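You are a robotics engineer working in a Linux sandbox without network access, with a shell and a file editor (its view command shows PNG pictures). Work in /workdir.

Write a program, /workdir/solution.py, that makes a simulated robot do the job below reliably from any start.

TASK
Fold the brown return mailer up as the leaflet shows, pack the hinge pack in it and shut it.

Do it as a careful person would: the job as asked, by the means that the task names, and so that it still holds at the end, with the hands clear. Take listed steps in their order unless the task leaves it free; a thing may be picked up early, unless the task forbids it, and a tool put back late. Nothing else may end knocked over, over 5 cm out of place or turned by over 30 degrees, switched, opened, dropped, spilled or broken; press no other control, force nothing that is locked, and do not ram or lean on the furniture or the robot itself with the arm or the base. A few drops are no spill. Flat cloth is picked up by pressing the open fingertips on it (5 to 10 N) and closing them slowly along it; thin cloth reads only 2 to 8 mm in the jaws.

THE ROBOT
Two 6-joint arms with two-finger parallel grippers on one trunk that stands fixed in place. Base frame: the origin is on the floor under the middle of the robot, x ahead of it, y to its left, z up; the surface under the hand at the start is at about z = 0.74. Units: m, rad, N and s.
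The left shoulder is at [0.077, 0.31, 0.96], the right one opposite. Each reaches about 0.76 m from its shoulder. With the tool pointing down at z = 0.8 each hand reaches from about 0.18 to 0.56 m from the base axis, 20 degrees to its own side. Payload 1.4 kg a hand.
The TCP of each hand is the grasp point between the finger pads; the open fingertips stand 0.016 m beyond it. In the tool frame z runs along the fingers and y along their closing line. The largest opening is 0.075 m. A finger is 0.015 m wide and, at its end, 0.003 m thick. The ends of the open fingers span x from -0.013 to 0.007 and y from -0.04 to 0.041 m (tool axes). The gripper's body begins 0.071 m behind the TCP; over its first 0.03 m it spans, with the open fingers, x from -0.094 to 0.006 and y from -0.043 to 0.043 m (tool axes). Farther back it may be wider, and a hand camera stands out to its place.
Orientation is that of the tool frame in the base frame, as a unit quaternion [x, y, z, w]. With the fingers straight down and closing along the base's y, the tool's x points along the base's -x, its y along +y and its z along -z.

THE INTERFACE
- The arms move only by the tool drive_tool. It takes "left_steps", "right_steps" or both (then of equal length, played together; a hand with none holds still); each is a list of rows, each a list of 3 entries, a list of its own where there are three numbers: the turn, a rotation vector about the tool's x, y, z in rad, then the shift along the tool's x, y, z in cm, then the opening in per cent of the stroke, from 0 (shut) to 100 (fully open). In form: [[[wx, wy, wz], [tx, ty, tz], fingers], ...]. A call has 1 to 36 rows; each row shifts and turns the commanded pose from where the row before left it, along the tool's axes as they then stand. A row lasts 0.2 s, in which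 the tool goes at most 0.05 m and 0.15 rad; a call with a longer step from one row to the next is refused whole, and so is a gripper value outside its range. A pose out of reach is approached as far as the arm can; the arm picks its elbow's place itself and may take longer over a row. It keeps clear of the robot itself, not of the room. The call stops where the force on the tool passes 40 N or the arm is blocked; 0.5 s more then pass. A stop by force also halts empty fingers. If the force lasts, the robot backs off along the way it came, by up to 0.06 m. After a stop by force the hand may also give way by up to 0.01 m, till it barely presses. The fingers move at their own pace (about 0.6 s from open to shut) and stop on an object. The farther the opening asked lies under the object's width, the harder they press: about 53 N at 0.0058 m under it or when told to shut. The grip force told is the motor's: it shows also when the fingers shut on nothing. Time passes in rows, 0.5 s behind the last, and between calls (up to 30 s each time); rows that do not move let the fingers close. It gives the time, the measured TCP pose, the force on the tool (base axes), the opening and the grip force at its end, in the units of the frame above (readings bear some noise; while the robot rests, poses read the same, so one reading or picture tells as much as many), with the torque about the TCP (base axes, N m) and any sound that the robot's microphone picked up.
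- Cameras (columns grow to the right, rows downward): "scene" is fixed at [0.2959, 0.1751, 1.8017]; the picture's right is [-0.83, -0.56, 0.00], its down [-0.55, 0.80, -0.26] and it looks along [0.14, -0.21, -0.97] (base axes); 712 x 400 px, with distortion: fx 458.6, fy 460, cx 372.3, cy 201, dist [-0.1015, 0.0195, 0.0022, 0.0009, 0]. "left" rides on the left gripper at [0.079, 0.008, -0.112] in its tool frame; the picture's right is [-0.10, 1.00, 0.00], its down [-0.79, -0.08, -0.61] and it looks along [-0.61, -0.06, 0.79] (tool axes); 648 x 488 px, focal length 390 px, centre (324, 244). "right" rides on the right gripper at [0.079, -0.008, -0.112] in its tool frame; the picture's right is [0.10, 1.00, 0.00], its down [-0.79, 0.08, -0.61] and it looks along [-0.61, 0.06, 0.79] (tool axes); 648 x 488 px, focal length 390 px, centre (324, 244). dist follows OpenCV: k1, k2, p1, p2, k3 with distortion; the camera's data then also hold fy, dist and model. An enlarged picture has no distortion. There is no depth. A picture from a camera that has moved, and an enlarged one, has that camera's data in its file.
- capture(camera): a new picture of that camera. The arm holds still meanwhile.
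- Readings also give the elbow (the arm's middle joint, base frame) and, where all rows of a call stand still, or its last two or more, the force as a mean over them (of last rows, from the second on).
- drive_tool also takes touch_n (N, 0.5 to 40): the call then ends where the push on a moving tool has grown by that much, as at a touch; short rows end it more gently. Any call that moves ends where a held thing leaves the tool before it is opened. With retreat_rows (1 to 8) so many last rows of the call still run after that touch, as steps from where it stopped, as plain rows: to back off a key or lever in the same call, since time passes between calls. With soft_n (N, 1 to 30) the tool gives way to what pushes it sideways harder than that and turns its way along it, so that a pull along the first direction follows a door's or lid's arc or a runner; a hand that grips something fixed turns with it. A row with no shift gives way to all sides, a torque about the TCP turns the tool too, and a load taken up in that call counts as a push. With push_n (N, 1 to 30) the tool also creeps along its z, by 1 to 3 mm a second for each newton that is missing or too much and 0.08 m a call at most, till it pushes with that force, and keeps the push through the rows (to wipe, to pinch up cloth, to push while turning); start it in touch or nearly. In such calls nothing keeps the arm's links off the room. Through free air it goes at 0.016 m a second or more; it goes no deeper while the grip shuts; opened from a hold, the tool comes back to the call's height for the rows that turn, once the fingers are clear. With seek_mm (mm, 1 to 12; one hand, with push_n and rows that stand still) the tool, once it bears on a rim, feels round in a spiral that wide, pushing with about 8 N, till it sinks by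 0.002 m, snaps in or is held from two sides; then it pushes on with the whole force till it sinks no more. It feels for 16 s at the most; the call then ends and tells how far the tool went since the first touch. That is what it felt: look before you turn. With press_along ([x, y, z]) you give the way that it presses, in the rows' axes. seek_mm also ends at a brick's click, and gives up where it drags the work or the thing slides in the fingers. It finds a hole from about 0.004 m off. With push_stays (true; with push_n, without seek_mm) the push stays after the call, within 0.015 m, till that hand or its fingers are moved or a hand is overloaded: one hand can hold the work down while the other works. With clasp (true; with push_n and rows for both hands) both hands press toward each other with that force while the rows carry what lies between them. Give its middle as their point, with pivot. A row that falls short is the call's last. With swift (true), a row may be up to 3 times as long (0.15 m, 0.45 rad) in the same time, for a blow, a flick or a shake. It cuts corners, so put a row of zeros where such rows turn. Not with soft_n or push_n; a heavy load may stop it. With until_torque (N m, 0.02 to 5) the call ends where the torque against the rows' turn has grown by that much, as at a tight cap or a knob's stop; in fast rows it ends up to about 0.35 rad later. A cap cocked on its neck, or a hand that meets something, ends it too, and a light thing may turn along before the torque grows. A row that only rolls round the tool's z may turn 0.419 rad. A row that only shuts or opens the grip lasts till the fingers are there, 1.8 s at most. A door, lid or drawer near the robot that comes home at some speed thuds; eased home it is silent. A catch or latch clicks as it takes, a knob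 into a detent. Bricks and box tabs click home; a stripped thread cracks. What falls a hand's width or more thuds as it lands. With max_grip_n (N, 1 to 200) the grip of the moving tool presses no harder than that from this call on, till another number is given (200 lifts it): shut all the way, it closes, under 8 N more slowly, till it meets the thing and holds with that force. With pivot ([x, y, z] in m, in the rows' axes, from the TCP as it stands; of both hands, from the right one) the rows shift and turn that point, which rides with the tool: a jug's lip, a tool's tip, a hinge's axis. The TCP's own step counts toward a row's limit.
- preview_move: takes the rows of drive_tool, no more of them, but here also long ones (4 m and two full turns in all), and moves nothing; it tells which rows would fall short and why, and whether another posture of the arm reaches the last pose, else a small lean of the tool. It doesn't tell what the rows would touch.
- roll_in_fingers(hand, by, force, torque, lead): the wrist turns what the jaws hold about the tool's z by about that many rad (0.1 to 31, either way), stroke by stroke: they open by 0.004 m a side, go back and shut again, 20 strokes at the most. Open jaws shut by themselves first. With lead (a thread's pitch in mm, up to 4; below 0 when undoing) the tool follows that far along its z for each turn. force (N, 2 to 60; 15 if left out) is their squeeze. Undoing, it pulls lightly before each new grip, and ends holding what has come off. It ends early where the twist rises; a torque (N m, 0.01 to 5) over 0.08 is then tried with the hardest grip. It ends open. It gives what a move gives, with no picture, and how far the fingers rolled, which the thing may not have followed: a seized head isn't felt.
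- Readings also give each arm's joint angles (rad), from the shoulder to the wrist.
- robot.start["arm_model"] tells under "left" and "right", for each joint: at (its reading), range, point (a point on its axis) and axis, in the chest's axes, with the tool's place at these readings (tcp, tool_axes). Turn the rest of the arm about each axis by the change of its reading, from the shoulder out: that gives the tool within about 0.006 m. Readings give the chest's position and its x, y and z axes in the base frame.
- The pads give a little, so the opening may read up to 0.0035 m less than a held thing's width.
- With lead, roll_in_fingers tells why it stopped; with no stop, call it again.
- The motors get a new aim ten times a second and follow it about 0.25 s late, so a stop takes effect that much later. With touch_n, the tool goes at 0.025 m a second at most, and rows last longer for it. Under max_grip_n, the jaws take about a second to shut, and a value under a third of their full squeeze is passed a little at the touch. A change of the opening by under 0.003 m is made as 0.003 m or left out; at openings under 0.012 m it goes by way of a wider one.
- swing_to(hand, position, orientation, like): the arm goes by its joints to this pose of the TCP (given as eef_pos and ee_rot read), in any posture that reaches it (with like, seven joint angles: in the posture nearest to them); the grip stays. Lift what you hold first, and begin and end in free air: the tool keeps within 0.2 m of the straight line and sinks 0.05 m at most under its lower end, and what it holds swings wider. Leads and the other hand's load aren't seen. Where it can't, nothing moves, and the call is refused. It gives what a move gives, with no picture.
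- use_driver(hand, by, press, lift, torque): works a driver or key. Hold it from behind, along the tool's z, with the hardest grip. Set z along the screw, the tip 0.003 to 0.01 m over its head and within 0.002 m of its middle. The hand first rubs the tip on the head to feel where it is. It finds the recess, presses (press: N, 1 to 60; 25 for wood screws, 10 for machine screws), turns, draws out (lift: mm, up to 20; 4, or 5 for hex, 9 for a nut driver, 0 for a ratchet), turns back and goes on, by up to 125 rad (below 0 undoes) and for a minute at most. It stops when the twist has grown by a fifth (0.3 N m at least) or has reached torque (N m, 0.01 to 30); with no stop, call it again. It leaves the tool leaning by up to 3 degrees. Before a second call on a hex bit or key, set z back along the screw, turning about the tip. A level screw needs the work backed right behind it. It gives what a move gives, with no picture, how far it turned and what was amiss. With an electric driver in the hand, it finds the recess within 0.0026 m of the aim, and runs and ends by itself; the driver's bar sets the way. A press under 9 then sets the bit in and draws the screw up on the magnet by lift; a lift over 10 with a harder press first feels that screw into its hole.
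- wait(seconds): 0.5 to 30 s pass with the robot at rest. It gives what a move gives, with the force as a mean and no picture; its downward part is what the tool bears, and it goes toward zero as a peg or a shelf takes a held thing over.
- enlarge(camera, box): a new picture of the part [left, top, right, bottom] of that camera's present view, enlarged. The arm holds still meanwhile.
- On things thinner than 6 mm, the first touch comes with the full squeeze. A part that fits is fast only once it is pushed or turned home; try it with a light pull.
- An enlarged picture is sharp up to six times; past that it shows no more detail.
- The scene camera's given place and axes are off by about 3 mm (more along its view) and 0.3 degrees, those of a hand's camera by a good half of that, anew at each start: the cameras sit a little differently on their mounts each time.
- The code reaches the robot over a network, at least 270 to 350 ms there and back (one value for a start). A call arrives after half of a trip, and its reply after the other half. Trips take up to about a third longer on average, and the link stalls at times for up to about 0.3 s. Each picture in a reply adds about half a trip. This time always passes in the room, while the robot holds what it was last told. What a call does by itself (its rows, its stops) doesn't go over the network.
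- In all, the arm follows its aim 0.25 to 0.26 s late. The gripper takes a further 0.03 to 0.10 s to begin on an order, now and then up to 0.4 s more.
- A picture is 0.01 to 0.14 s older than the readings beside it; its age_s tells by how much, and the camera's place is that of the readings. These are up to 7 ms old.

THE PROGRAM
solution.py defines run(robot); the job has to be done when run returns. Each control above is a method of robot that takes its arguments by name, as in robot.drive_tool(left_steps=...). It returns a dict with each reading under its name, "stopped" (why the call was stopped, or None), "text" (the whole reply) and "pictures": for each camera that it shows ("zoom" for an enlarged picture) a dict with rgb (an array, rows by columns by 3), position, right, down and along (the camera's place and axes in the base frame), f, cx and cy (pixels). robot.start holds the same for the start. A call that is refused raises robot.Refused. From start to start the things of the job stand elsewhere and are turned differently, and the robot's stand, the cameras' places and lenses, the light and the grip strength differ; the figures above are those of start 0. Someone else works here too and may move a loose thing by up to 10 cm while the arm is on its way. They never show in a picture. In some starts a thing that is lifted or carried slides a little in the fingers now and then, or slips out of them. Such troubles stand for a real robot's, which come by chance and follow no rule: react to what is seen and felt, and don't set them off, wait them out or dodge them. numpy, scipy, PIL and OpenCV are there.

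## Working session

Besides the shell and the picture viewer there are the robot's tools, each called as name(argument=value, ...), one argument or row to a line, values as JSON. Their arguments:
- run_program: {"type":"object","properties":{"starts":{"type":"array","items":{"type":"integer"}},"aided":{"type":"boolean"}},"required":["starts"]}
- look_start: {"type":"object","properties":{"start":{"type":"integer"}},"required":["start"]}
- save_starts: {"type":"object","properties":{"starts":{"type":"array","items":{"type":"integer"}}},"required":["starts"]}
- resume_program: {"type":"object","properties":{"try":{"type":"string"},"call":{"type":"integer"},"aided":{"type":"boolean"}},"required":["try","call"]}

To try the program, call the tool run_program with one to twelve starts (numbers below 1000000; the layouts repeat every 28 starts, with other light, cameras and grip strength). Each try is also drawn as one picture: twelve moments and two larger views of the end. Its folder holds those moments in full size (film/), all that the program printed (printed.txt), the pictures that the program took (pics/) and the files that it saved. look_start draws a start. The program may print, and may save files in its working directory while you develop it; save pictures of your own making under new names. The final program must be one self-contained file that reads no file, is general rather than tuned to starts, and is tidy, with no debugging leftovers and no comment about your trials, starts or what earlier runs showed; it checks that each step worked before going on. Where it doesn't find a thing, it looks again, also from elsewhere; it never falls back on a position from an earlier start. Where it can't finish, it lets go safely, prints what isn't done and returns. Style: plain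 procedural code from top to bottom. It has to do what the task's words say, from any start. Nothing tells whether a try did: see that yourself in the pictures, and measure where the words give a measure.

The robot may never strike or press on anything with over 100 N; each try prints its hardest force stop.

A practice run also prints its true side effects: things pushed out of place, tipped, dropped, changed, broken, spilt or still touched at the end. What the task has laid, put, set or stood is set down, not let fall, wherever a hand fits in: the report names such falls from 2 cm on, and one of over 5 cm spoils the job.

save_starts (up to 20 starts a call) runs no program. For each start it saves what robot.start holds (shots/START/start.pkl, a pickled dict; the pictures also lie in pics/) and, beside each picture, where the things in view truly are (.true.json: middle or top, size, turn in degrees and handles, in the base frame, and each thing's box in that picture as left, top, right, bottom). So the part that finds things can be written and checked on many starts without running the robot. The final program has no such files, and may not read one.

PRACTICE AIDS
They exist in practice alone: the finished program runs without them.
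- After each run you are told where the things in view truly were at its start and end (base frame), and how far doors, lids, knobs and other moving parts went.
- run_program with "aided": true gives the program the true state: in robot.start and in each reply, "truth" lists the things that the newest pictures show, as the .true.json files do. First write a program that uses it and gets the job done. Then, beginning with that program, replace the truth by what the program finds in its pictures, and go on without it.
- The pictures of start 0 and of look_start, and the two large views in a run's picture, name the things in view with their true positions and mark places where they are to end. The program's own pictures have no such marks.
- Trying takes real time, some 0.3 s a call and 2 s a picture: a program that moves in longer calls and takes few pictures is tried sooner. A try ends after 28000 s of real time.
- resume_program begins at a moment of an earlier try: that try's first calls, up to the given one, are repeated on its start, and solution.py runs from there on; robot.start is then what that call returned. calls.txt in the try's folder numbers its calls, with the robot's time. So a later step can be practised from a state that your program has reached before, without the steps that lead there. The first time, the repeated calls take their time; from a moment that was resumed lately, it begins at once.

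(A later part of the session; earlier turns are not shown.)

```bash
cd /workdir; wc -l w/src/*.py; grep '!!' runs/075_start*/log.txt | cut -c1-400 | head -30
```

```text
  328 w/src/a_base.py
  271 w/src/b_see.py
  128 w/src/c_find.py
  225 w/src/d_push.py
  356 w/src/e_fold.py
  151 w/src/f_lid.py
   68 w/src/g_run.py
 1527 total
runs/075_start0/log.txt:[253] come_to<roll_side l(-231 -0 23) f(-11 5 -8) c2 g0 r(54 -69 50) f(-0 7 4) c1 g2 B=84 F=51 LBE=87 LFE=94 RBE=-10 |407 1 756 y-89 t14 P544,275,753,y-90,t0 !! the left forearm leant on something, up to 11 N stopped in row 8 (left hand): the arm was blocked; the commanded pose is now the measured one
runs/075_start0/log.txt:[310] come_to<roll_side l(-238 -3 22) f(1 4 -9) c10 g0 r(55 -72 49) f(0 6 3) c2 g2 B=84 F=52 LBE=88 LFE=95 RBE=-10 |391 -4 756 y-89 t13 P544,275,753,y-90,t0 !! the left forearm leant on something, up to 8 N
runs/075_start0/log.txt:[311] trace<settle l(-237 2 21) f(-1 7 -15) c12 g0 r(55 -72 49) f(0 6 3) c3 g2 B=84 F=52 LBE=88 LFE=95 RBE=-10 |391 -4 756 y-89 t13 P544,275,753,y-90,t0 !! the left forearm leant on something, up to 17 N
runs/075_start0/log.txt:[312] trace<settle l(-236 2 20) f(-6 10 -21) c9 g0 r(55 -72 49) f(0 6 3) c2 g2 B=84 F=52 LBE=88 LFE=95 RBE=-10 |390 -4 756 y-89 t13 P544,275,753,y-90,t0 !! the left forearm leant on something, up to 22 N
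runs/075_start0/log.txt:[313] trace<settle l(-235 2 19) f(-12 12 -26) c16 g0 r(55 -72 49) f(0 6 3) c2 g2 B=84 F=52 LBE=88 LFE=95 RBE=-10 |390 -4 756 y-89 t13 P544,275,753,y-90,t0 !! the left forearm leant on something, up to 24 N
runs/075_start0/log.txt:[314] roll_side<close_end l(-234 6 21) f(142 -57 13) c0 g0 r(56 -72 49) f(-0 6 3) c1 g2 B=84 F=52 LBE=88 LFE=95 RBE=-10 |391 -4 756 y-89 t13 P544,275,753,y-90,t0 !! the left forearm leant on something, up to 25 N stopped in row 3 (left hand): the arm was blocked; the commanded pose is now the measured one
runs/075_start0/log.txt:[316] withdraw<let_go l(-267 -3 37) f(-52 11 0) c1 g25 r(56 -72 49) f(-0 6 3) c1 g2 B=84 F=52 LFE=95 RBE=-10 |390 -4 756 y-89 t13 P544,275,753,y-90,t0 !! the left forearm leant on something, up to 13 N stopped in row 4 (left hand): the arm was blocked; the commanded pose is now the measured one
runs/075_start0/log.txt:[380] come_to<roll_side l(-235 -2 22) f(-0 1 -9) c1 g0 r(56 -74 45) f(-0 8 7) c1 g2 B=84 F=55 LBE=89 LFE=96 RBE=-10 |392 -6 754 y-89 t11 P544,275,753,y-90,t0 !! the left forearm leant on something, up to 12 N stopped in row 8 (left hand): the arm was blocked; the commanded pose is now the measured one
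runs/075_start1/log.txt:[254] come_to<roll_side l(-236 -3 22) f(-2 3 -7) c5 g0 r(55 -68 51) f(-0 -2 2) c1 g2 B=82 F=51 LBE=88 LFE=90 RBE=-7 |409 -5 756 y-91 t15 P518,280,753,y-60,t0 !! the left forearm leant on something, up to 18 N stopped in row 8 (left hand): the arm was blocked; the commanded pose is now the measured one
runs/075_start1/log.txt:[343] seat_tabs<close_end l(-93 -15 11) f(4 1 -15) c15 g14 r(55 -62 22) f(-2 2 -12) c14 g2 B=86 F=90 LBE=90 LFE=90 LIW=99 LOW=90 LWT=81 RBE=-7 |399 -9 741 y-90 t0 P520,277,753,y-58,t0 !! heard: click, click
runs/075_start1/log.txt:[435] seat_tabs<close_end r(92 -10 14) f(-4 1 -16) c17 g14 B=88 F=88 LFE=90 LIW=98 LOW=90 LWT=81 RBE=90 RFE=90 RIW=99 ROW=90 RWT=81 |413 -3 741 y-91 t0 P520,277,753,y-58,t0 !! heard: click, click
runs/075_start2/log.txt:[244] catch_front<raise_walls l(70 -143 39) f(-7 -1 -6) c6 g45 B=79 F=18 LBE=-9 RBE=-9 |400 -11 741 y168 t0 P575,218,753,y-30,t0 !! the left forearm leant on something, up to 7 N
```

```bash
cd /workdir; cat w/src/a_base.py
```

```text
"""Folds the return mailer as the leaflet shows, packs the hinge pack in it and shuts it.

Places on the mailer are given in mm in its own frame: the origin lies under the middle of the base,
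x points to the right wall and y to the lid. Angles are in degrees, except those of the joints.
"""
from contextlib import suppress
from functools import partial
from itertools import product
from types import SimpleNamespace

import cv2
import numpy as np
from scipy.ndimage import map_coordinates
from scipy.spatial.distance import cdist
from scipy.spatial.transform import Rotation

TABLE = 0.74
UP = np.array([0, 0, 1.0])
SIDE = {"left": 1.0, "right": -1.0}
OTHER = {"left": "right", "right": "left"}
SHOULDER = {hand: np.array([0.06, 0.3 * side, 0.96]) for hand, side in SIDE.items()}
STROKE = 0.075
TIP = np.array([0, 0, 0.016])
WRIST = np.array([-0.0438, 0, -0.1666])
CAMERA = np.array([0.079, 0, -0.112])
KNUCKLE = np.array([-0.094, 0, -0.071])
# Balls that cover the hand: their middles in the tool frame and their radii.
HAND = np.array([(0, 0.015, 0.005, 0.015), (0, -0.015, 0.005, 0.015), (0, 0, -0.035, 0.035), (0, 0, -0.095, 0.04),
                 (-0.06, 0, -0.1, 0.04), (*CAMERA, 0.03), (*WRIST, 0.045)])
UPPER, FORE, FORE_OFFSET, LINK = 0.264, 0.2522, 0.24, 0.0737
LOW = np.array([-2.583, -1.536, 0.33, -1.536, 0.035, -2.059])
HIGH = np.array([3.019, 2.059, 3.054, 1.536, 3.107, 2.059])
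STIFFNESS = np.array([80, 80, 80, 10, 10, 10.0])
MOST_LEAD = np.array([10, 10, 8, 3.5, 3.5, 1.2]) / STIFFNESS
CARD = 0.0028
CREASE = 2.75  # N m per rad and per metre of crease


class Trouble(Exception):
    """A step did not come out as it should."""


# ---------------------------------------------------------------- geometry

def vec(*numbers):
    return np.array(numbers, float)


def unit(v):
    return v / np.linalg.norm(v)


def flat(v):
    return v * vec(1, 1, 0)


def rot(v):
    return cv2.Rodrigues(np.asarray(v, float))[0]


def turn(axis, degrees):
    return rot(axis * np.radians(degrees))


def sin(degrees):
    return np.sin(np.radians(degrees))


def cos(degrees):
    return np.cos(np.radians(degrees))


def wrapped(degrees):
    return (degrees + 180) % 360 - 180


def azimuth(v):
    return np.degrees(np.arctan2(v[1], v[0]))


def heading(degrees):
    return vec(cos(degrees), sin(degrees), 0)


def between(rows, count):
    """The rows of a table with evenly spaced ones put in, so many steps from each to the next."""
    rows = np.array(rows, float)
    return [a + (b - a) * i / count for a, b in zip(rows, rows[1:]) for i in range(count)] + [rows[-1]]


def tool(along, closing):
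    """Tool axes with the fingers along one direction and the closing line as near another as may be."""
    z = unit(along)
    y = unit(closing - z * (closing @ z))
    return np.stack([np.cross(y, z), y, z], 1)


def finned(along, fin):
    """Tool axes with the fingers along one direction and their broad backs toward another."""
    return tool(along, np.cross(fin, along))


def leaning(lean):
    """Direction of fingers that point down while the hand leans by a level vector of degrees."""
    return rot(np.radians(np.cross(UP, lean))) @ -UP


def fingertip(R, side, opening):
    """The tool point at the inner edge of the fingertip that lies toward a direction."""
    return TIP + vec(0, np.sign(R[:, 1] @ side) * opening / 2, 0)


# ---------------------------------------------------------------- the arms

def link_axes(yaw, pitch):
    """Axes of a link that is pitched from the vertical in the arm's plane; z runs along it."""
    return rot(UP * yaw) @ rot(vec(0, pitch, 0))


def forward(hand, q):
    s = SIDE[hand]
    yaw = -s * q[0]
    last = link_axes(yaw, q[1] + q[2] + q[3])
    wrist = (SHOULDER[hand] + 0.02 * heading(np.degrees(yaw)) + UPPER * link_axes(yaw, q[1])[:, 2]
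             + FORE * link_axes(yaw, q[1] + q[2] - FORE_OFFSET)[:, 2] + LINK * last[:, 2])
    R = last @ rot(vec(-s * (q[4] - np.pi / 2), 0, 0)) @ rot(vec(0, 0, -s * q[5]))
    return wrist - R @ WRIST, R


def inverse(hand, p, R):
    """Joint angles for a TCP pose, and how far they stay from their limits (negative: out of reach)."""
    s = SIDE[hand]
    v = p + R @ WRIST - SHOULDER[hand]
    yaw = np.arctan2(v[1], v[0])
    z = rot(-UP * yaw) @ R[:, 2]
    pitch = np.arctan2(z[0], z[2]) % (2 * np.pi)
    swing = np.arcsin(np.clip(-z[1], -1, 1))
    M = (link_axes(yaw, pitch) @ rot(vec(swing, 0, 0))).T @ R
    out, high = np.hypot(v[0], v[1]) - 0.02 - LINK * np.sin(pitch), v[2] - LINK * np.cos(pitch)
    span = np.hypot(out, high)
    bend = np.arccos(np.clip((span ** 2 - UPPER ** 2 - FORE ** 2) / (2 * UPPER * FORE), -1, 1))
    shoulder = np.arctan2(out, high) - np.arctan2(FORE * np.sin(bend), UPPER + FORE * np.cos(bend))
    elbow = bend + FORE_OFFSET
    q = vec(-s * yaw, shoulder, elbow, pitch - shoulder - elbow, np.pi / 2 - s * swing, -s * np.arctan2(M[1, 0], M[0, 0]))
    return q, min((q - LOW).min(), (HIGH - q).min(), (UPPER + FORE - span) * 10)


def jacobian(hand, q, point=TIP):
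    """How a point of the tool and the tool's axes move with each joint."""
    p, R = forward(hand, q)
    columns = []
    for step in np.eye(6) * 1e-5:
        p1, R1 = forward(hand, q + step)
        columns.append(np.r_[p1 - p + (R1 - R) @ point, Rotation.from_matrix(R1 @ R.T).as_rotvec()] / 1e-5)
    return np.array(columns).T


def off_trunk(p, R):
    """How far the wrist and the camera keep from the robot's front."""
    return min((p + R @ point)[0] - size for point, size in ((WRIST, 0.04), (CAMERA, 0.025))) - 0.172


def margin(hand, P, R):
    """How well the arm reaches a pose of the fingertips."""
    return min(inverse(hand, P - R @ TIP, R)[1], off_trunk(P - R @ TIP, R) * 10)


def read_pose(bot, hand):
    return np.array(bot.reply[hand + "_eef_pos"]), Rotation.from_quat(bot.reply[hand + "_ee_rot"]).as_matrix()


def joints(bot, hand):
    return inverse(hand, *read_pose(bot, hand))[0]


def true_pose(hand, q, offset):
    """The TCP's pose, given the offsets of the six joints and the shift and turn of the shoulder."""
    (p, R), Q = forward(hand, q + offset[:6]), rot(offset[9:])
    return SHOULDER[hand] + offset[6:9] + Q @ (p - SHOULDER[hand]), Q @ R


def where(bot, hand, point=TIP):
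    """Calibrated place of a tool point, and the tool's axes."""
    p, R = true_pose(hand, joints(bot, hand), bot.offset[hand])
    return p + R @ point, R


def gap(bot, hand):
    return bot.reply[hand + "_finger_gap"]


def aim_at(hand, q, opening=None):
    return (*forward(hand, np.clip(q, LOW + 0.02, HIGH - 0.02)), opening)


def goal(bot, hand, P, R, opening=None, force=None, moment=None, point=TIP):
    """The aim that brings a tool point to P while the soft arm exerts a force and a moment there."""
    offset = bot.offset[hand]
    Q = rot(-offset[9:])
    q, room = inverse(hand, SHOULDER[hand] + Q @ (P - R @ point - SHOULDER[hand] - offset[6:9]), Q @ R)
    if room < -0.06:
        raise Trouble(f"the {hand} hand can't reach {np.round(P, 2)}")
    wrench = np.r_[np.zeros(3) if force is None else force, np.zeros(3) if moment is None else moment]
    if wrench.any():
        q = q + jacobian(hand, q, point).T @ wrench / STIFFNESS
    return aim_at(hand, q - offset[:6], opening)


def shifted(bot, hand, shift=np.zeros(3), opening=None):
    p, R = bot.aim[hand]
    return p + shift, R, opening


def slack(bot, hand, shift=np.zeros(3), opening=None):
    """The aim that lets the hand's push go, shifted."""
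    p, R = read_pose(bot, hand)
    return p + shift, R, opening


def swung(bot, hand, end):
    """A path by the joints from the present aim to another. It doesn't dip, and arches over the mailer if need be."""
    q0, q1 = inverse(hand, *bot.aim[hand])[0], inverse(hand, *end[:2])[0]
    floor, card = min(bot.aim[hand][0][2], end[0][2]), raised_card(bot.box)

    def arch(rise, count):
        poses = [forward(hand, q0 + (q1 - q0) * t - vec(0, rise, 0, 0, 0, 0) * min(1, 5 * t, 5 - 5 * t)) for t in np.arange(1, count) / count]
        return [(p + UP * max(0, floor - p[2]), R, end[2]) for p, R in poses]

    def crowding(rise):
        clear = [(cdist(p + HAND[:, :3] @ R.T, card) - HAND[:, 3:]).min(initial=1) for p, R, _ in arch(rise, 20)]
        return np.mean(np.minimum(np.array(clear) - 0.025, 0) ** 2) + 2e-5 * rise

    rise = min(np.arange(0, 0.7, 0.1), key=crowding)
    return arch(rise, max(int(np.abs(q1 - q0).max() / 0.25) + 1, 10 * (rise > 0))) + [end]


def rows_for(bot, hand, path, step, swing):
    p0, R0 = bot.aim[hand]
    rows = []
    for p1, R1, opening in path:
        p1 = p1 + vec(max(0, -off_trunk(p1, R1)), 0, 0)
        if opening is not None:
            bot.opening[hand] = float(np.clip(opening / STROKE * 100, 0, 100))
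        spin = Rotation.from_matrix(R0.T @ R1).as_rotvec()
        count = int(max(1, np.ceil(np.linalg.norm(p1 - p0) / step), np.ceil(np.linalg.norm(spin) / swing)))
        for i in range(count):
            shift = (R0 @ rot(spin * i / count)).T @ (p1 - p0) / count
            rows.append([(spin / count).tolist(), (shift * 100).tolist(), bot.opening[hand]])
        p0, R0 = p1, R1
    bot.aim[hand] = p0, R0
    return rows


def drive(bot, paths, step=0.04, swing=0.13, **options):
    """Plays paths of aims (place, axes, opening), given by hand, together."""
    rows = {hand: rows_for(bot, hand, path, step, swing) for hand, path in paths.items()}
    count = max(len(r) for r in rows.values())
    bot.parked -= set(paths)
    for hand in rows:
        rows[hand] += [[[0, 0, 0], [0, 0, 0], bot.opening[hand]]] * (count - len(rows[hand]))
    for i in range(0, count, 36):
        bot.reply = bot.robot.drive_tool(**{hand + "_steps": r[i:i + 36] for hand, r in rows.items()}, **options)
        bot.clicks += bot.reply["text"].count("click")
        if bot.reply["stopped"] or "out of reach" in bot.reply["text"]:
            for hand in rows:
                bot.aim[hand] = read_pose(bot, hand)
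                bot.adrift.add(hand)
            if "left the tool" not in bot.reply["text"]:
                raise Trouble("a move was cut short")
            return


def move(bot, hand, path, **options):
    drive(bot, {hand: path}, **options)


def trace(bot, paths, steady=None):
    """Takes the fingertips through poses (place, axes, opening and any force foreseen), given by hand, against whatever resists.

    After each step the joints are aimed further by what they have fallen short. A steady hand keeps its place.
    """
    count = max(len(path) for path in paths.values())
    if steady:
        paths = {**paths, steady: [(*where(bot, steady), None)] * count}
    lead = {hand: inverse(hand, *bot.aim[hand])[0] - joints(bot, hand) for hand in paths}
    for i in range(count):
        aimed = lambda hand, *pose: inverse(hand, *goal(bot, hand, *pose)[:2])[0]
        drive(bot, {hand: [aim_at(hand, aimed(hand, *path[i]) + lead[hand], path[i][2])] for hand, path in paths.items()}, step=0.015, swing=0.1)
        for hand, path in paths.items():
            lead[hand] = np.clip(lead[hand] + 0.8 * (aimed(hand, *path[i][:2]) - joints(bot, hand)), -MOST_LEAD, MOST_LEAD)


def settle(bot, hand, P, R):
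    """In free air, takes out what the joints' friction leaves of the way to a pose."""
    for _ in range(3):
        if np.linalg.norm(P - where(bot, hand)[0]) < 0.0015:
            break
        trace(bot, {hand: [(P, R, None)]})


def come_to(bot, hand, P, R, opening, *detour):
    """Swings the hand to P plus the first of some shifts, and goes on by the others to P."""
    move(bot, hand, swung(bot, hand, goal(bot, hand, P + detour[0], R, opening))
         + [goal(bot, hand, P + shift, R) for shift in detour[1:]] + [goal(bot, hand, P, R)], step=0.03)
    settle(bot, hand, P, R)


def withdraw(bot, hand, away=None):
    """Draws the hand off by a shift, or else back along its fingers."""
    away = -0.06 * read_pose(bot, hand)[1][:, 2] if away is None else away
    move(bot, hand, [slack(bot, hand), slack(bot, hand, away)], step=0.025)


def park(bot, *hands):
    """Takes hands out of the way. After a stop it isn't known what a hand is aimed at, so it is then aimed anew."""
    R = finned(-UP, heading(0))
    drive(bot, {hand: swung(bot, hand, goal(bot, hand, vec(0.29, 0.4 * SIDE[hand], 0.92), R)) for hand in hands})
    for hand in sorted(bot.adrift & set(hands)):
        p, R = bot.aim[hand]
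        bot.reply = bot.robot.swing_to(hand=hand, position=p.tolist(), orientation=Rotation.from_matrix(R).as_quat().tolist())
    bot.adrift -= set(hands)
    bot.parked |= set(hands)


def wait(bot, seconds):
    bot.reply = bot.robot.wait(seconds=seconds)
```

```bash
cd /workdir; cat w/src/e_fold.py
```

```text
# ---------------------------------------------------------------- holding and moving the box

def outward(box, hand):
    """The way from the box's middle to its end that faces this hand."""
    return -SIDE[hand] * box.axes[:, 0]


def crease_moment(length, angle, rest=0.0):
    """What a crease of some length resists with while it is being bent to an angle."""
    return CREASE * length * np.radians(max(0, angle - max(rest, 0.55 * (angle - 8))))


def check_card(bot, hand):
    if not 0.0012 < gap(bot, hand) < 0.008:
        raise Trouble("the card isn't in the jaws")


def pinch(bot, hand, P, R, opening, *detour):
    come_to(bot, hand, P, R, opening, *detour)
    move(bot, hand, [shifted(bot, hand, opening=0)] * 3, max_grip_n=200)
    check_card(bot, hand)


def let_go(bot, hand, away=None):
    move(bot, hand, [slack(bot, hand), slack(bot, hand, opening=gap(bot, hand) + 0.025), slack(bot, hand), slack(bot, hand)], max_grip_n=200)
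    withdraw(bot, hand, away)
    park(bot, hand)


def partway(box, stand, part):
    origin = box.origin + part * (stand.origin - box.origin)
    return SimpleNamespace(shape=box.shape, origin=origin, angles=box.angles,
                           axes=turn(UP, part * wrapped(yaw_of(stand) - yaw_of(box))) @ box.axes)


def carry(bot, hand, stand, lift=0.008):
    """Draws the held box over the table to another stand."""
    (p, R), box = bot.aim[hand], bot.box
    stages = [(partway(box, stand, part), lift) for part in np.linspace(0, 1, 6)] + [(stand, 0)]
    move(bot, hand, [(stage.origin + Q @ (p - box.origin) + height * UP, Q @ R, None)
                     for stage, height in stages for Q in [stage.axes @ box.axes.T]], step=0.025, swing=0.1)
    bot.box = partway(box, stand, 1)
    check_card(bot, hand)


def front_grip(box, hand, angle):
    """Fingertips' place and tool axes that pinch the front wall from above, when it stands at an angle."""
    out, Q = outward(box, hand), turn(-box.axes[:, 0], angle - 90)
    return spot(box, 0, -54, 1.4) + 0.052 * out + 0.0226 * Q @ UP, Q @ finned(leaning(32 * out), -out)


def take_front(bot, box, hand):
    P, R = front_grip(box, hand, box.angles["front"])
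    pinch(bot, hand, P, R, 0.034, 0.05 * UP - 0.05 * R[:, 2], -0.05 * R[:, 2])


def bring_to(bot, stand, *loose):
    """Sees that the box is at a stand, and takes it there by its front wall if it isn't."""
    for _ in range(5):
        box = look(bot, *loose)
        if np.linalg.norm(box.origin - stand.origin) < 0.014 and abs(wrapped(yaw_of(box) - yaw_of(stand))) < 5:
            return box
        room = lambda hand, part: min(margin(hand, *front_grip(partway(box, stand, t), hand, box.angles["front"])) for t in np.linspace(0, part, 4))
        choices = [(part, room(hand, part), hand) for hand in SIDE for part in (1, 0.75, 0.5, 0.25) if room(hand, part) > 0.02]
        if not choices:
            break
        part, _, hand = max(choices)
        take_front(bot, box, hand)
        carry(bot, hand, partway(box, stand, part), 0.004)
        let_go(bot, hand)
    raise Trouble("the box doesn't come to its place")


# ---------------------------------------------------------------- the front and the back wall

BACK_STAND = placed(MAILER, 0.39, -0.01, 165)
HANDOVER_STAND = placed(MAILER, 0.41, 0, -115)
CATCH_X = 72
FIRST_SET = 22


def low_grip(box, base, wall, depth=30):
    """Fingertips' place and tool axes that hold the front wall at an angle, with the base raised about the back crease."""
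    ex, ey, _ = box.axes.T
    out = lambda angle: -ey * cos(angle) + UP * sin(angle)
    return spot(box, CATCH_X, 54, 1.4) + 0.108 * out(base) + (53 - depth) / 1000 * out(base + wall), finned(-out(base + wall), -ex)


def scoop(bot, box, y, z):
    """The aim that brings the open left hand's lower fingertip to a place before the front wall."""
    R = low_grip(box, 0, 28)[1]
    return goal(bot, "left", spot(box, CATCH_X, y, z), R, 0.045, point=fingertip(R, -UP, 0.045))


def slip_under(bot, box):
    move(bot, "left", [scoop(bot, box, -125, 6)], step=0.01)
    R = where(bot, "left")[1]
    height = (where(bot, "left", fingertip(R, -UP, 0.045))[0][2] - TABLE) * 1000
    move(bot, "left", [scoop(bot, box, -93, 11.5 - height)], step=0.01)


def beneath(bot, box, angle, depth, opening, load=0.0):
    """The aim that lays the left hand's lower fingertip against the front wall's underside."""
    P, R = low_grip(box, 0, angle, depth)[0], low_grip(box, 0, max(28, angle - 5))[1]
    normal = box.axes[:, 1] * sin(angle) + UP * cos(angle)
    return goal(bot, "left", P - normal * CARD / 2, R, opening, normal * load, point=fingertip(R, -UP, opening))


def raise_edge(bot, box):
    """The right hand stands on the base and rolls the front wall's edge off the table; the left slips under it and bends it up."""
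    ex, ey, _ = box.axes.T
    span, push, upright = 0.069, -24 * UP, finned(-UP, -ex)
    rolled = lambda degrees: turn(-ex, degrees) @ upright
    inner, outer = lambda opening: fingertip(upright, ey, opening), lambda opening: fingertip(upright, -ey, opening)
    over = lambda y, z: goal(bot, "right", spot(box, -45, y, z), rolled(-11), span, point=outer(span))

    drive(bot, {"right": swung(bot, "right", over(-120, 50)) + [over(-120, 12)],
                "left": swung(bot, "left", scoop(bot, box, -165, 70)) + [scoop(bot, box, -150, 14)]}, max_grip_n=200)
    move(bot, "right", [over(-120, -4)] * 2, step=0.006)
    move(bot, "right", [over(-91, (where(bot, "right", outer(span))[0][2] - TABLE) * 1000 - 3)] * 2, step=0.006)
    edge, level = where(bot, "right", outer(span))[0], -2
    for _ in range(3):
        R = rolled(level)
        move(bot, "right", [goal(bot, "right", edge + R @ (TIP - outer(span)), R, span, push)] * 3, step=0.008, swing=0.06)
        asked, level = level, np.degrees(np.arcsin(-np.sign(upright[:, 1] @ ey) * where(bot, "right")[1][2, 1]))
        if abs(asked - level) < 1.5:
            break
    R, bearing = rolled(level), inner(span * 0.4)
    stand = where(bot, "right", inner(span))[0] + R @ (bearing - inner(span))
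    move(bot, "right", [goal(bot, "right", stand, R, 0.04, push, point=bearing)] * 7, max_grip_n=14)
    bite = gap(bot, "right")
    stand = where(bot, "right", inner(bite))[0]
    box.origin = box.origin + ey * ((where(bot, "right", outer(bite))[0] - spot(box, 0, -107)) @ ey)
    for more in (0, 5, 10):
        move(bot, "right", [goal(bot, "right", stand, rolled(level + more), 0.04, push, point=inner(bite))] * 2, swing=0.02)
        if gap(bot, "right") < max(0.05, bite - 0.006):
            raise Trouble("the front wall's edge slipped")
    slip_under(bot, box)
    move(bot, "right", [goal(bot, "right", stand, rolled(level + 10), STROKE, push * 0.6, point=inner(STROKE))] * 2, max_grip_n=200)
    move(bot, "left", [beneath(bot, box, angle, 14, 0.045, angle / 9) for angle in (18, 26, 35, 45, 52, 52, 52, 52)], step=0.008)
    move(bot, "left", [beneath(bot, box, angle, 14, 0.045) for angle in (38, 22)], step=0.008)


def catch_front(bot, box):
    """The left hand pinches the front wall, which it raises first if it still lies flat."""
    if "front" in box.angles:
        move(bot, "left", swung(bot, "left", scoop(bot, box, -165, 70)) + [scoop(bot, box, -150, 14)], max_grip_n=200)
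        slip_under(bot, box)
    else:
        raise_edge(bot, box)
    move(bot, "left", [beneath(bot, box, 18, 30, 0.045), beneath(bot, box, 24, 32, 0.045)], step=0.008)
    move(bot, "left", [beneath(bot, box, 28, 31, opening) for opening in (0.04, 0.03, 0.02, 0.01, 0, 0, 0, 0)])
    if "right" not in bot.parked:
        move(bot, "right", [slack(bot, "right"), slack(bot, "right", 0.08 * UP, 0)])
        park(bot, "right")
    check_card(bot, "left")
    box.angles["front"] = FIRST_SET


def crease_back(bot, box):
    """The right hand pins the back wall and the left swings the base up about its crease."""
    ex, ey, _ = box.axes.T
    P, R = spot(box, 20, 76, 3), finned(leaning(45 * ey), -ex)
    come_to(bot, "right", P + 0.012 * UP, R, 0, 0.01 * UP - 0.05 * R[:, 2])
    move(bot, "right", [goal(bot, "right", P, R, force=-UP * force) for force in (4.5, 18)], step=0.012)

    def raised(angle, load):
        along, normal = ey * cos(angle) - UP * sin(angle), ey * sin(angle) + UP * cos(angle)
        force = normal * crease_moment(0.182, angle) / 0.13 + along * 4 * sin(angle) ** 2
        return goal(bot, "left", *low_grip(box, angle, 28 - 28 * angle / 95), force=force * load)

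    move(bot, "left", [raised(angle, 1) for angle in range(0, 97, 6)])
    box.angles["back"] = 40
    wait(bot, 10)
    move(bot, "left", [raised(angle, 0) for angle in (80, 68, 56)])
    check_card(bot, "left")
    withdraw(bot, "right", 0.06 * (UP - R[:, 2]))
    park(bot, "right")
    move(bot, "left", [raised(angle, 0) for angle in range(48, -1, -8)])


def overbend_back(bot, box):
    """The right hand pushes the back wall far over, so that it will stand nearly upright."""
    ex, ey, _ = box.axes.T
    P, R = low_grip(box, 0, 42)
    hinge, away = spot(box, CATCH_X, -54, 1.4), heading(-90)
    move(bot, "left", [goal(bot, "left", hinge, R, force=-8 * UP + 3 * ey, moment=-0.2 * ex, point=TIP + R.T @ (hinge - P))], step=0.01)

    def behind(angle):
        P = spot(box, 0, 54, 1.4) + 0.038 * (ey * cos(angle) + UP * sin(angle)) + 0.004 * (ey * sin(angle) - UP * cos(angle))
        return P, finned(leaning(np.interp(angle, (45, 90, 150), (66, 52, 22)) * away), -ex), None

    P, R, _ = behind(45)
    come_to(bot, "right", P + 0.02 * away, R, 0, 0.14 * away + 0.02 * UP, 0.1 * away)
    trace(bot, {"right": [behind(angle) for angle in (*range(52, 149, 8), 148, 148)]})
    wait(bot, 10)
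    move(bot, "right", [goal(bot, "right", *behind(angle)) for angle in (130, 110, 90, 75)], step=0.015)
    box.angles["back"] = 72
    withdraw(bot, "right")
    park(bot, "right")


def bend_front(bot, box, hand, P, R, angle, rest, down):
    """The aim that holds the pinched front wall at an angle and the box on the table; P, R: the grip with the wall upright."""
    ex, hinge = box.axes[:, 0], spot(box, 0, -54, 1.4)
    hinge = hinge + ex * ((P - hinge) @ ex)
    return goal(bot, hand, hinge, turn(-ex, angle - 90) @ R, None, -UP * down, -ex * crease_moment(0.182, angle, rest), TIP + R.T @ (hinge - P))


def crease_front(bot, box):
    P, R = low_grip(box, 0, 90, 22)
    move(bot, "left", [bend_front(bot, box, "left", P, R, angle, FIRST_SET, 8) for angle in range(45, 116, 10)], step=0.01, swing=0.1)
    wait(bot, 10)
    move(bot, "left", [bend_front(bot, box, "left", P, R, angle, 90, 0) for angle in (100, 85, 70, 64)], step=0.01, swing=0.1)
    check_card(bot, "left")
    box.angles["front"] = 62


def raise_walls(bot):
    if "front" not in bot.box.angles:
        slide_blank(bot)
    if bot.box.angles.get("front", 0) <= FIRST_SET:
        catch_front(bot, look(bot, *bot.box.angles.keys() & {"back"}))
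        carry(bot, "left", BACK_STAND)
        if "back" not in bot.box.angles:
            crease_back(bot, look(bot))
        for _ in range(3):
            if look(bot, "back").angles["back"] > 60:
                break
            overbend_back(bot, bot.box)
        else:
            raise Trouble("the back wall doesn't stay up")
        crease_front(bot, bot.box)
        carry(bot, "left", HANDOVER_STAND)
        let_go(bot, "left")


# ---------------------------------------------------------------- the ears and the side walls

EAR_LEAN = {1: ((0, 45, 90, 155), (32, 33, 30, 20), (0, -15, -32, -43)), -1: ((0, 45, 90, 155), (20, 28, 28, 32), (-31, -31, -22, -6))}
# Angle of the outer wall, curl of the inner wall, dip of the fingers and their opening in mm.
SIDE_PATH = ((12, 0, 28, 0), (30, 0, 28, 0), (50, 0, 28, 0), (70, 0, 28, 15), (90, 0, 30, 40), (90, 25, 36, 50), (90, 50, 44, 56),
             (90, 75, 52, 58), (90, 100, 62, 56), (90, 125, 72, 48), (90, 145, 80, 37), (90, 162, 86, 25), (90, 180, 90, 11))


def ear_pose(box, hand, end, angle):
    """The shut fingers against the outer face of the back (1) or front (-1) ear, and the force that bends it."""
    out, ey = outward(box, hand), box.axes[:, 1]
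    along, way = out * cos(angle) - end * ey * sin(angle), -out * sin(angle) - end * ey * cos(angle)
    at, outwards, backwards = EAR_LEAN[end]
    lean = np.interp(angle, at, outwards) * out + np.interp(angle, at, backwards) * ey
    P = spot(box, 0, 54 * end, 20) + 0.09 * out + 0.037 * along - 0.006 * way
    return P, finned(leaning(lean), ey), 0, way * crease_moment(0.048, angle) / 0.037


def fold_ear(bot, box, hand, end):
    out = outward(box, hand)
    P, R = ear_pose(box, hand, end, 0)[:2]
    come_to(bot, hand, P + box.axes[:, 1] * (0.036 if end > 0 else -0.014), R, 0, 0.05 * out + 0.06 * UP, 0.04 * out)
    trace(bot, {hand: [ear_pose(box, hand, end, angle) for angle in (*range(0, 155, 14), 155, 155)]})
    wait(bot, 6)
    move(bot, hand, [goal(bot, hand, *ear_pose(box, hand, end, angle)[:2]) for angle in (135, 110, 85, 65)], step=0.015)
    move(bot, hand, [shifted(bot, hand, 0.03 * out + 0.06 * UP)])
    box.angles[hand + (" back ear" if end > 0 else " front ear")] = 80


def right_back(bot, box, hand):
    """Pushes the back wall upright by the lid's wing."""
    out, ey = outward(box, hand), box.axes[:, 1]
    R = finned(leaning(58 * unit(out - 0.25 * ey)), ey)
    behind = lambda angle, x: goal(bot, hand, spot(box, 0, 60 + 112 * cos(angle) / sin(angle), 113.4) + x * out, R, 0)
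    move(bot, hand, [behind(85, 0.16), behind(62, 0.155), behind(62, 0.108)], step=0.025)
    move(bot, hand, [behind(angle, 0.108) for angle in (80, 100, 100, 100, 100)], step=0.012)
    move(bot, hand, [behind(80, 0.108), behind(75, 0.16)], step=0.02)


def side_pose(box, hand, outer, curl, dip, opening):
    """The upper fingertip on the inner wall, which is curled over from the outer wall."""
    out, ey = outward(box, hand), box.axes[:, 1]
    e = lambda angle: out * cos(angle) + UP * sin(angle)
    tip = (spot(box, 0, -8, 1.4) + 0.0933 * out + 0.053 * e(outer) + 0.007 * e(outer + min(curl, 90))
           + np.interp(curl, (0, 140), (0.03, 0.044)) * e(outer + curl) - 0.002 * e(outer + curl + 90))
    R = tool(-e(dip) + ey * np.interp(outer + curl, (0, 150), (0.2, 0.5)), e(90 + dip))
    return tip - e(90 + dip) * opening / 2000, R @ turn(UP, 180 * (R[:, 0] @ ey > 0)), opening / 1000


def side_grip(box, hand):
    P, R, _ = side_pose(box, hand, *SIDE_PATH[-1])
    return P + 0.005 * UP, R


def hold_by_front(bot, box, hand):
    """Holds the box down by its front wall; gives the aims that would lift the box's far end a little."""
    take_front(bot, box, hand)
    P, R = front_grip(box, hand, 90)
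    rest, box.angles["front"] = box.angles["front"], 88
    move(bot, hand, [bend_front(bot, box, hand, P, R, angle, rest, down) for angle, down in ((rest, 5), (88, 12))], step=0.01, swing=0.1)
    p, eased, _ = bend_front(bot, box, hand, P, R, 64, 90, 0)
    return [bend_front(bot, box, hand, P, R, 70, 90, 3), (p + 0.035 * UP, eased, None)]


def hold_by_side(bot, box, hand):
    """Holds the box down by its finished side wall; gives the aims that would lift the box's far end a little."""
    (P, R), inward = side_grip(box, hand), np.cross(outward(box, hand), UP)
    come_to(bot, hand, P, R, 0.034, 0.04 * UP - 0.06 * R[:, 2], -0.06 * R[:, 2])
    move(bot, hand, [shifted(bot, hand, opening=0)] * 3 + [goal(bot, hand, P, R, 0, -12 * UP, 0.5 * inward)] * 2, max_grip_n=200)
    if not 0.005 < gap(bot, hand) < 0.016:
        raise Trouble("the side wall isn't in the jaws")
    return [goal(bot, hand, P, R), goal(bot, hand, P + 0.002 * UP, turn(inward, -8) @ R)]


def roll_side(bot, box, hand, tilting):
    """While the other hand tilts the box, the fingers slip under the side wall; then they raise it and roll it over the ears."""
    holder, out = OTHER[hand], outward(box, hand)
    held = (*bot.aim[holder], None)
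    P, R, _ = side_pose(box, hand, 0, 0, 28, 0)
    P = P + 0.014 * UP
    move(bot, holder, tilting)
    come_to(bot, hand, P + 0.05 * out, R, 0, 0.05 * UP)
    move(bot, hand, [goal(bot, hand, P, R), goal(bot, hand, *side_pose(box, hand, *SIDE_PATH[0]))], step=0.012)
    move(bot, holder, [tilting[0], held], step=0.012)
    trace(bot, {hand: [side_pose(box, hand, *state) for state in between(SIDE_PATH[1:-1], 2)]})


def seat_tabs(bot, box, hand):
    """Squeezes the double wall and rocks it inward till both of its tabs have clicked into the base."""
    (P, R), inward = side_grip(box, hand), np.cross(outward(box, hand), UP)
    move(bot, hand, [goal(bot, hand, P, R, 0)] * 4, max_grip_n=200)
    P = where(bot, hand)[0]
    for angle in (0, 6, 12, 17, 22):
        if bot.clicks < 2:
            move(bot, hand, [goal(bot, hand, P, turn(inward, angle) @ R, 0, -15 * UP, inward * min(0.8, angle / 6))] * 3, max_grip_n=30)
    if bot.clicks < 2:
        raise Trouble("the side wall's tabs don't click")


def close_end(bot, hand):
    holder = OTHER[hand]
    second = holder + " inner" in bot.box.angles
    box = bring_to(bot, SIDE_STAND, *(["lid"] if second else ["back", "front"]))
    tilting = (hold_by_side if second else hold_by_front)(bot, box, holder)
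    box = look(bot) if second else look(bot, "back", "front")
    for end in (1, -1):
        fold_ear(bot, box, hand, end)
    if not second:
        right_back(bot, box, hand)
    bot.clicks = 0
    roll_side(bot, box, hand, tilting)
    if second:
        let_go(bot, holder)
    seat_tabs(bot, box, hand)
    box.angles.update({name: 90 for name in box.shape.panels if name.startswith(hand) and "wing" not in name}, front=90, back=90)
    for free in sorted(SIDE.keys() - bot.parked):
        let_go(bot, free)
```

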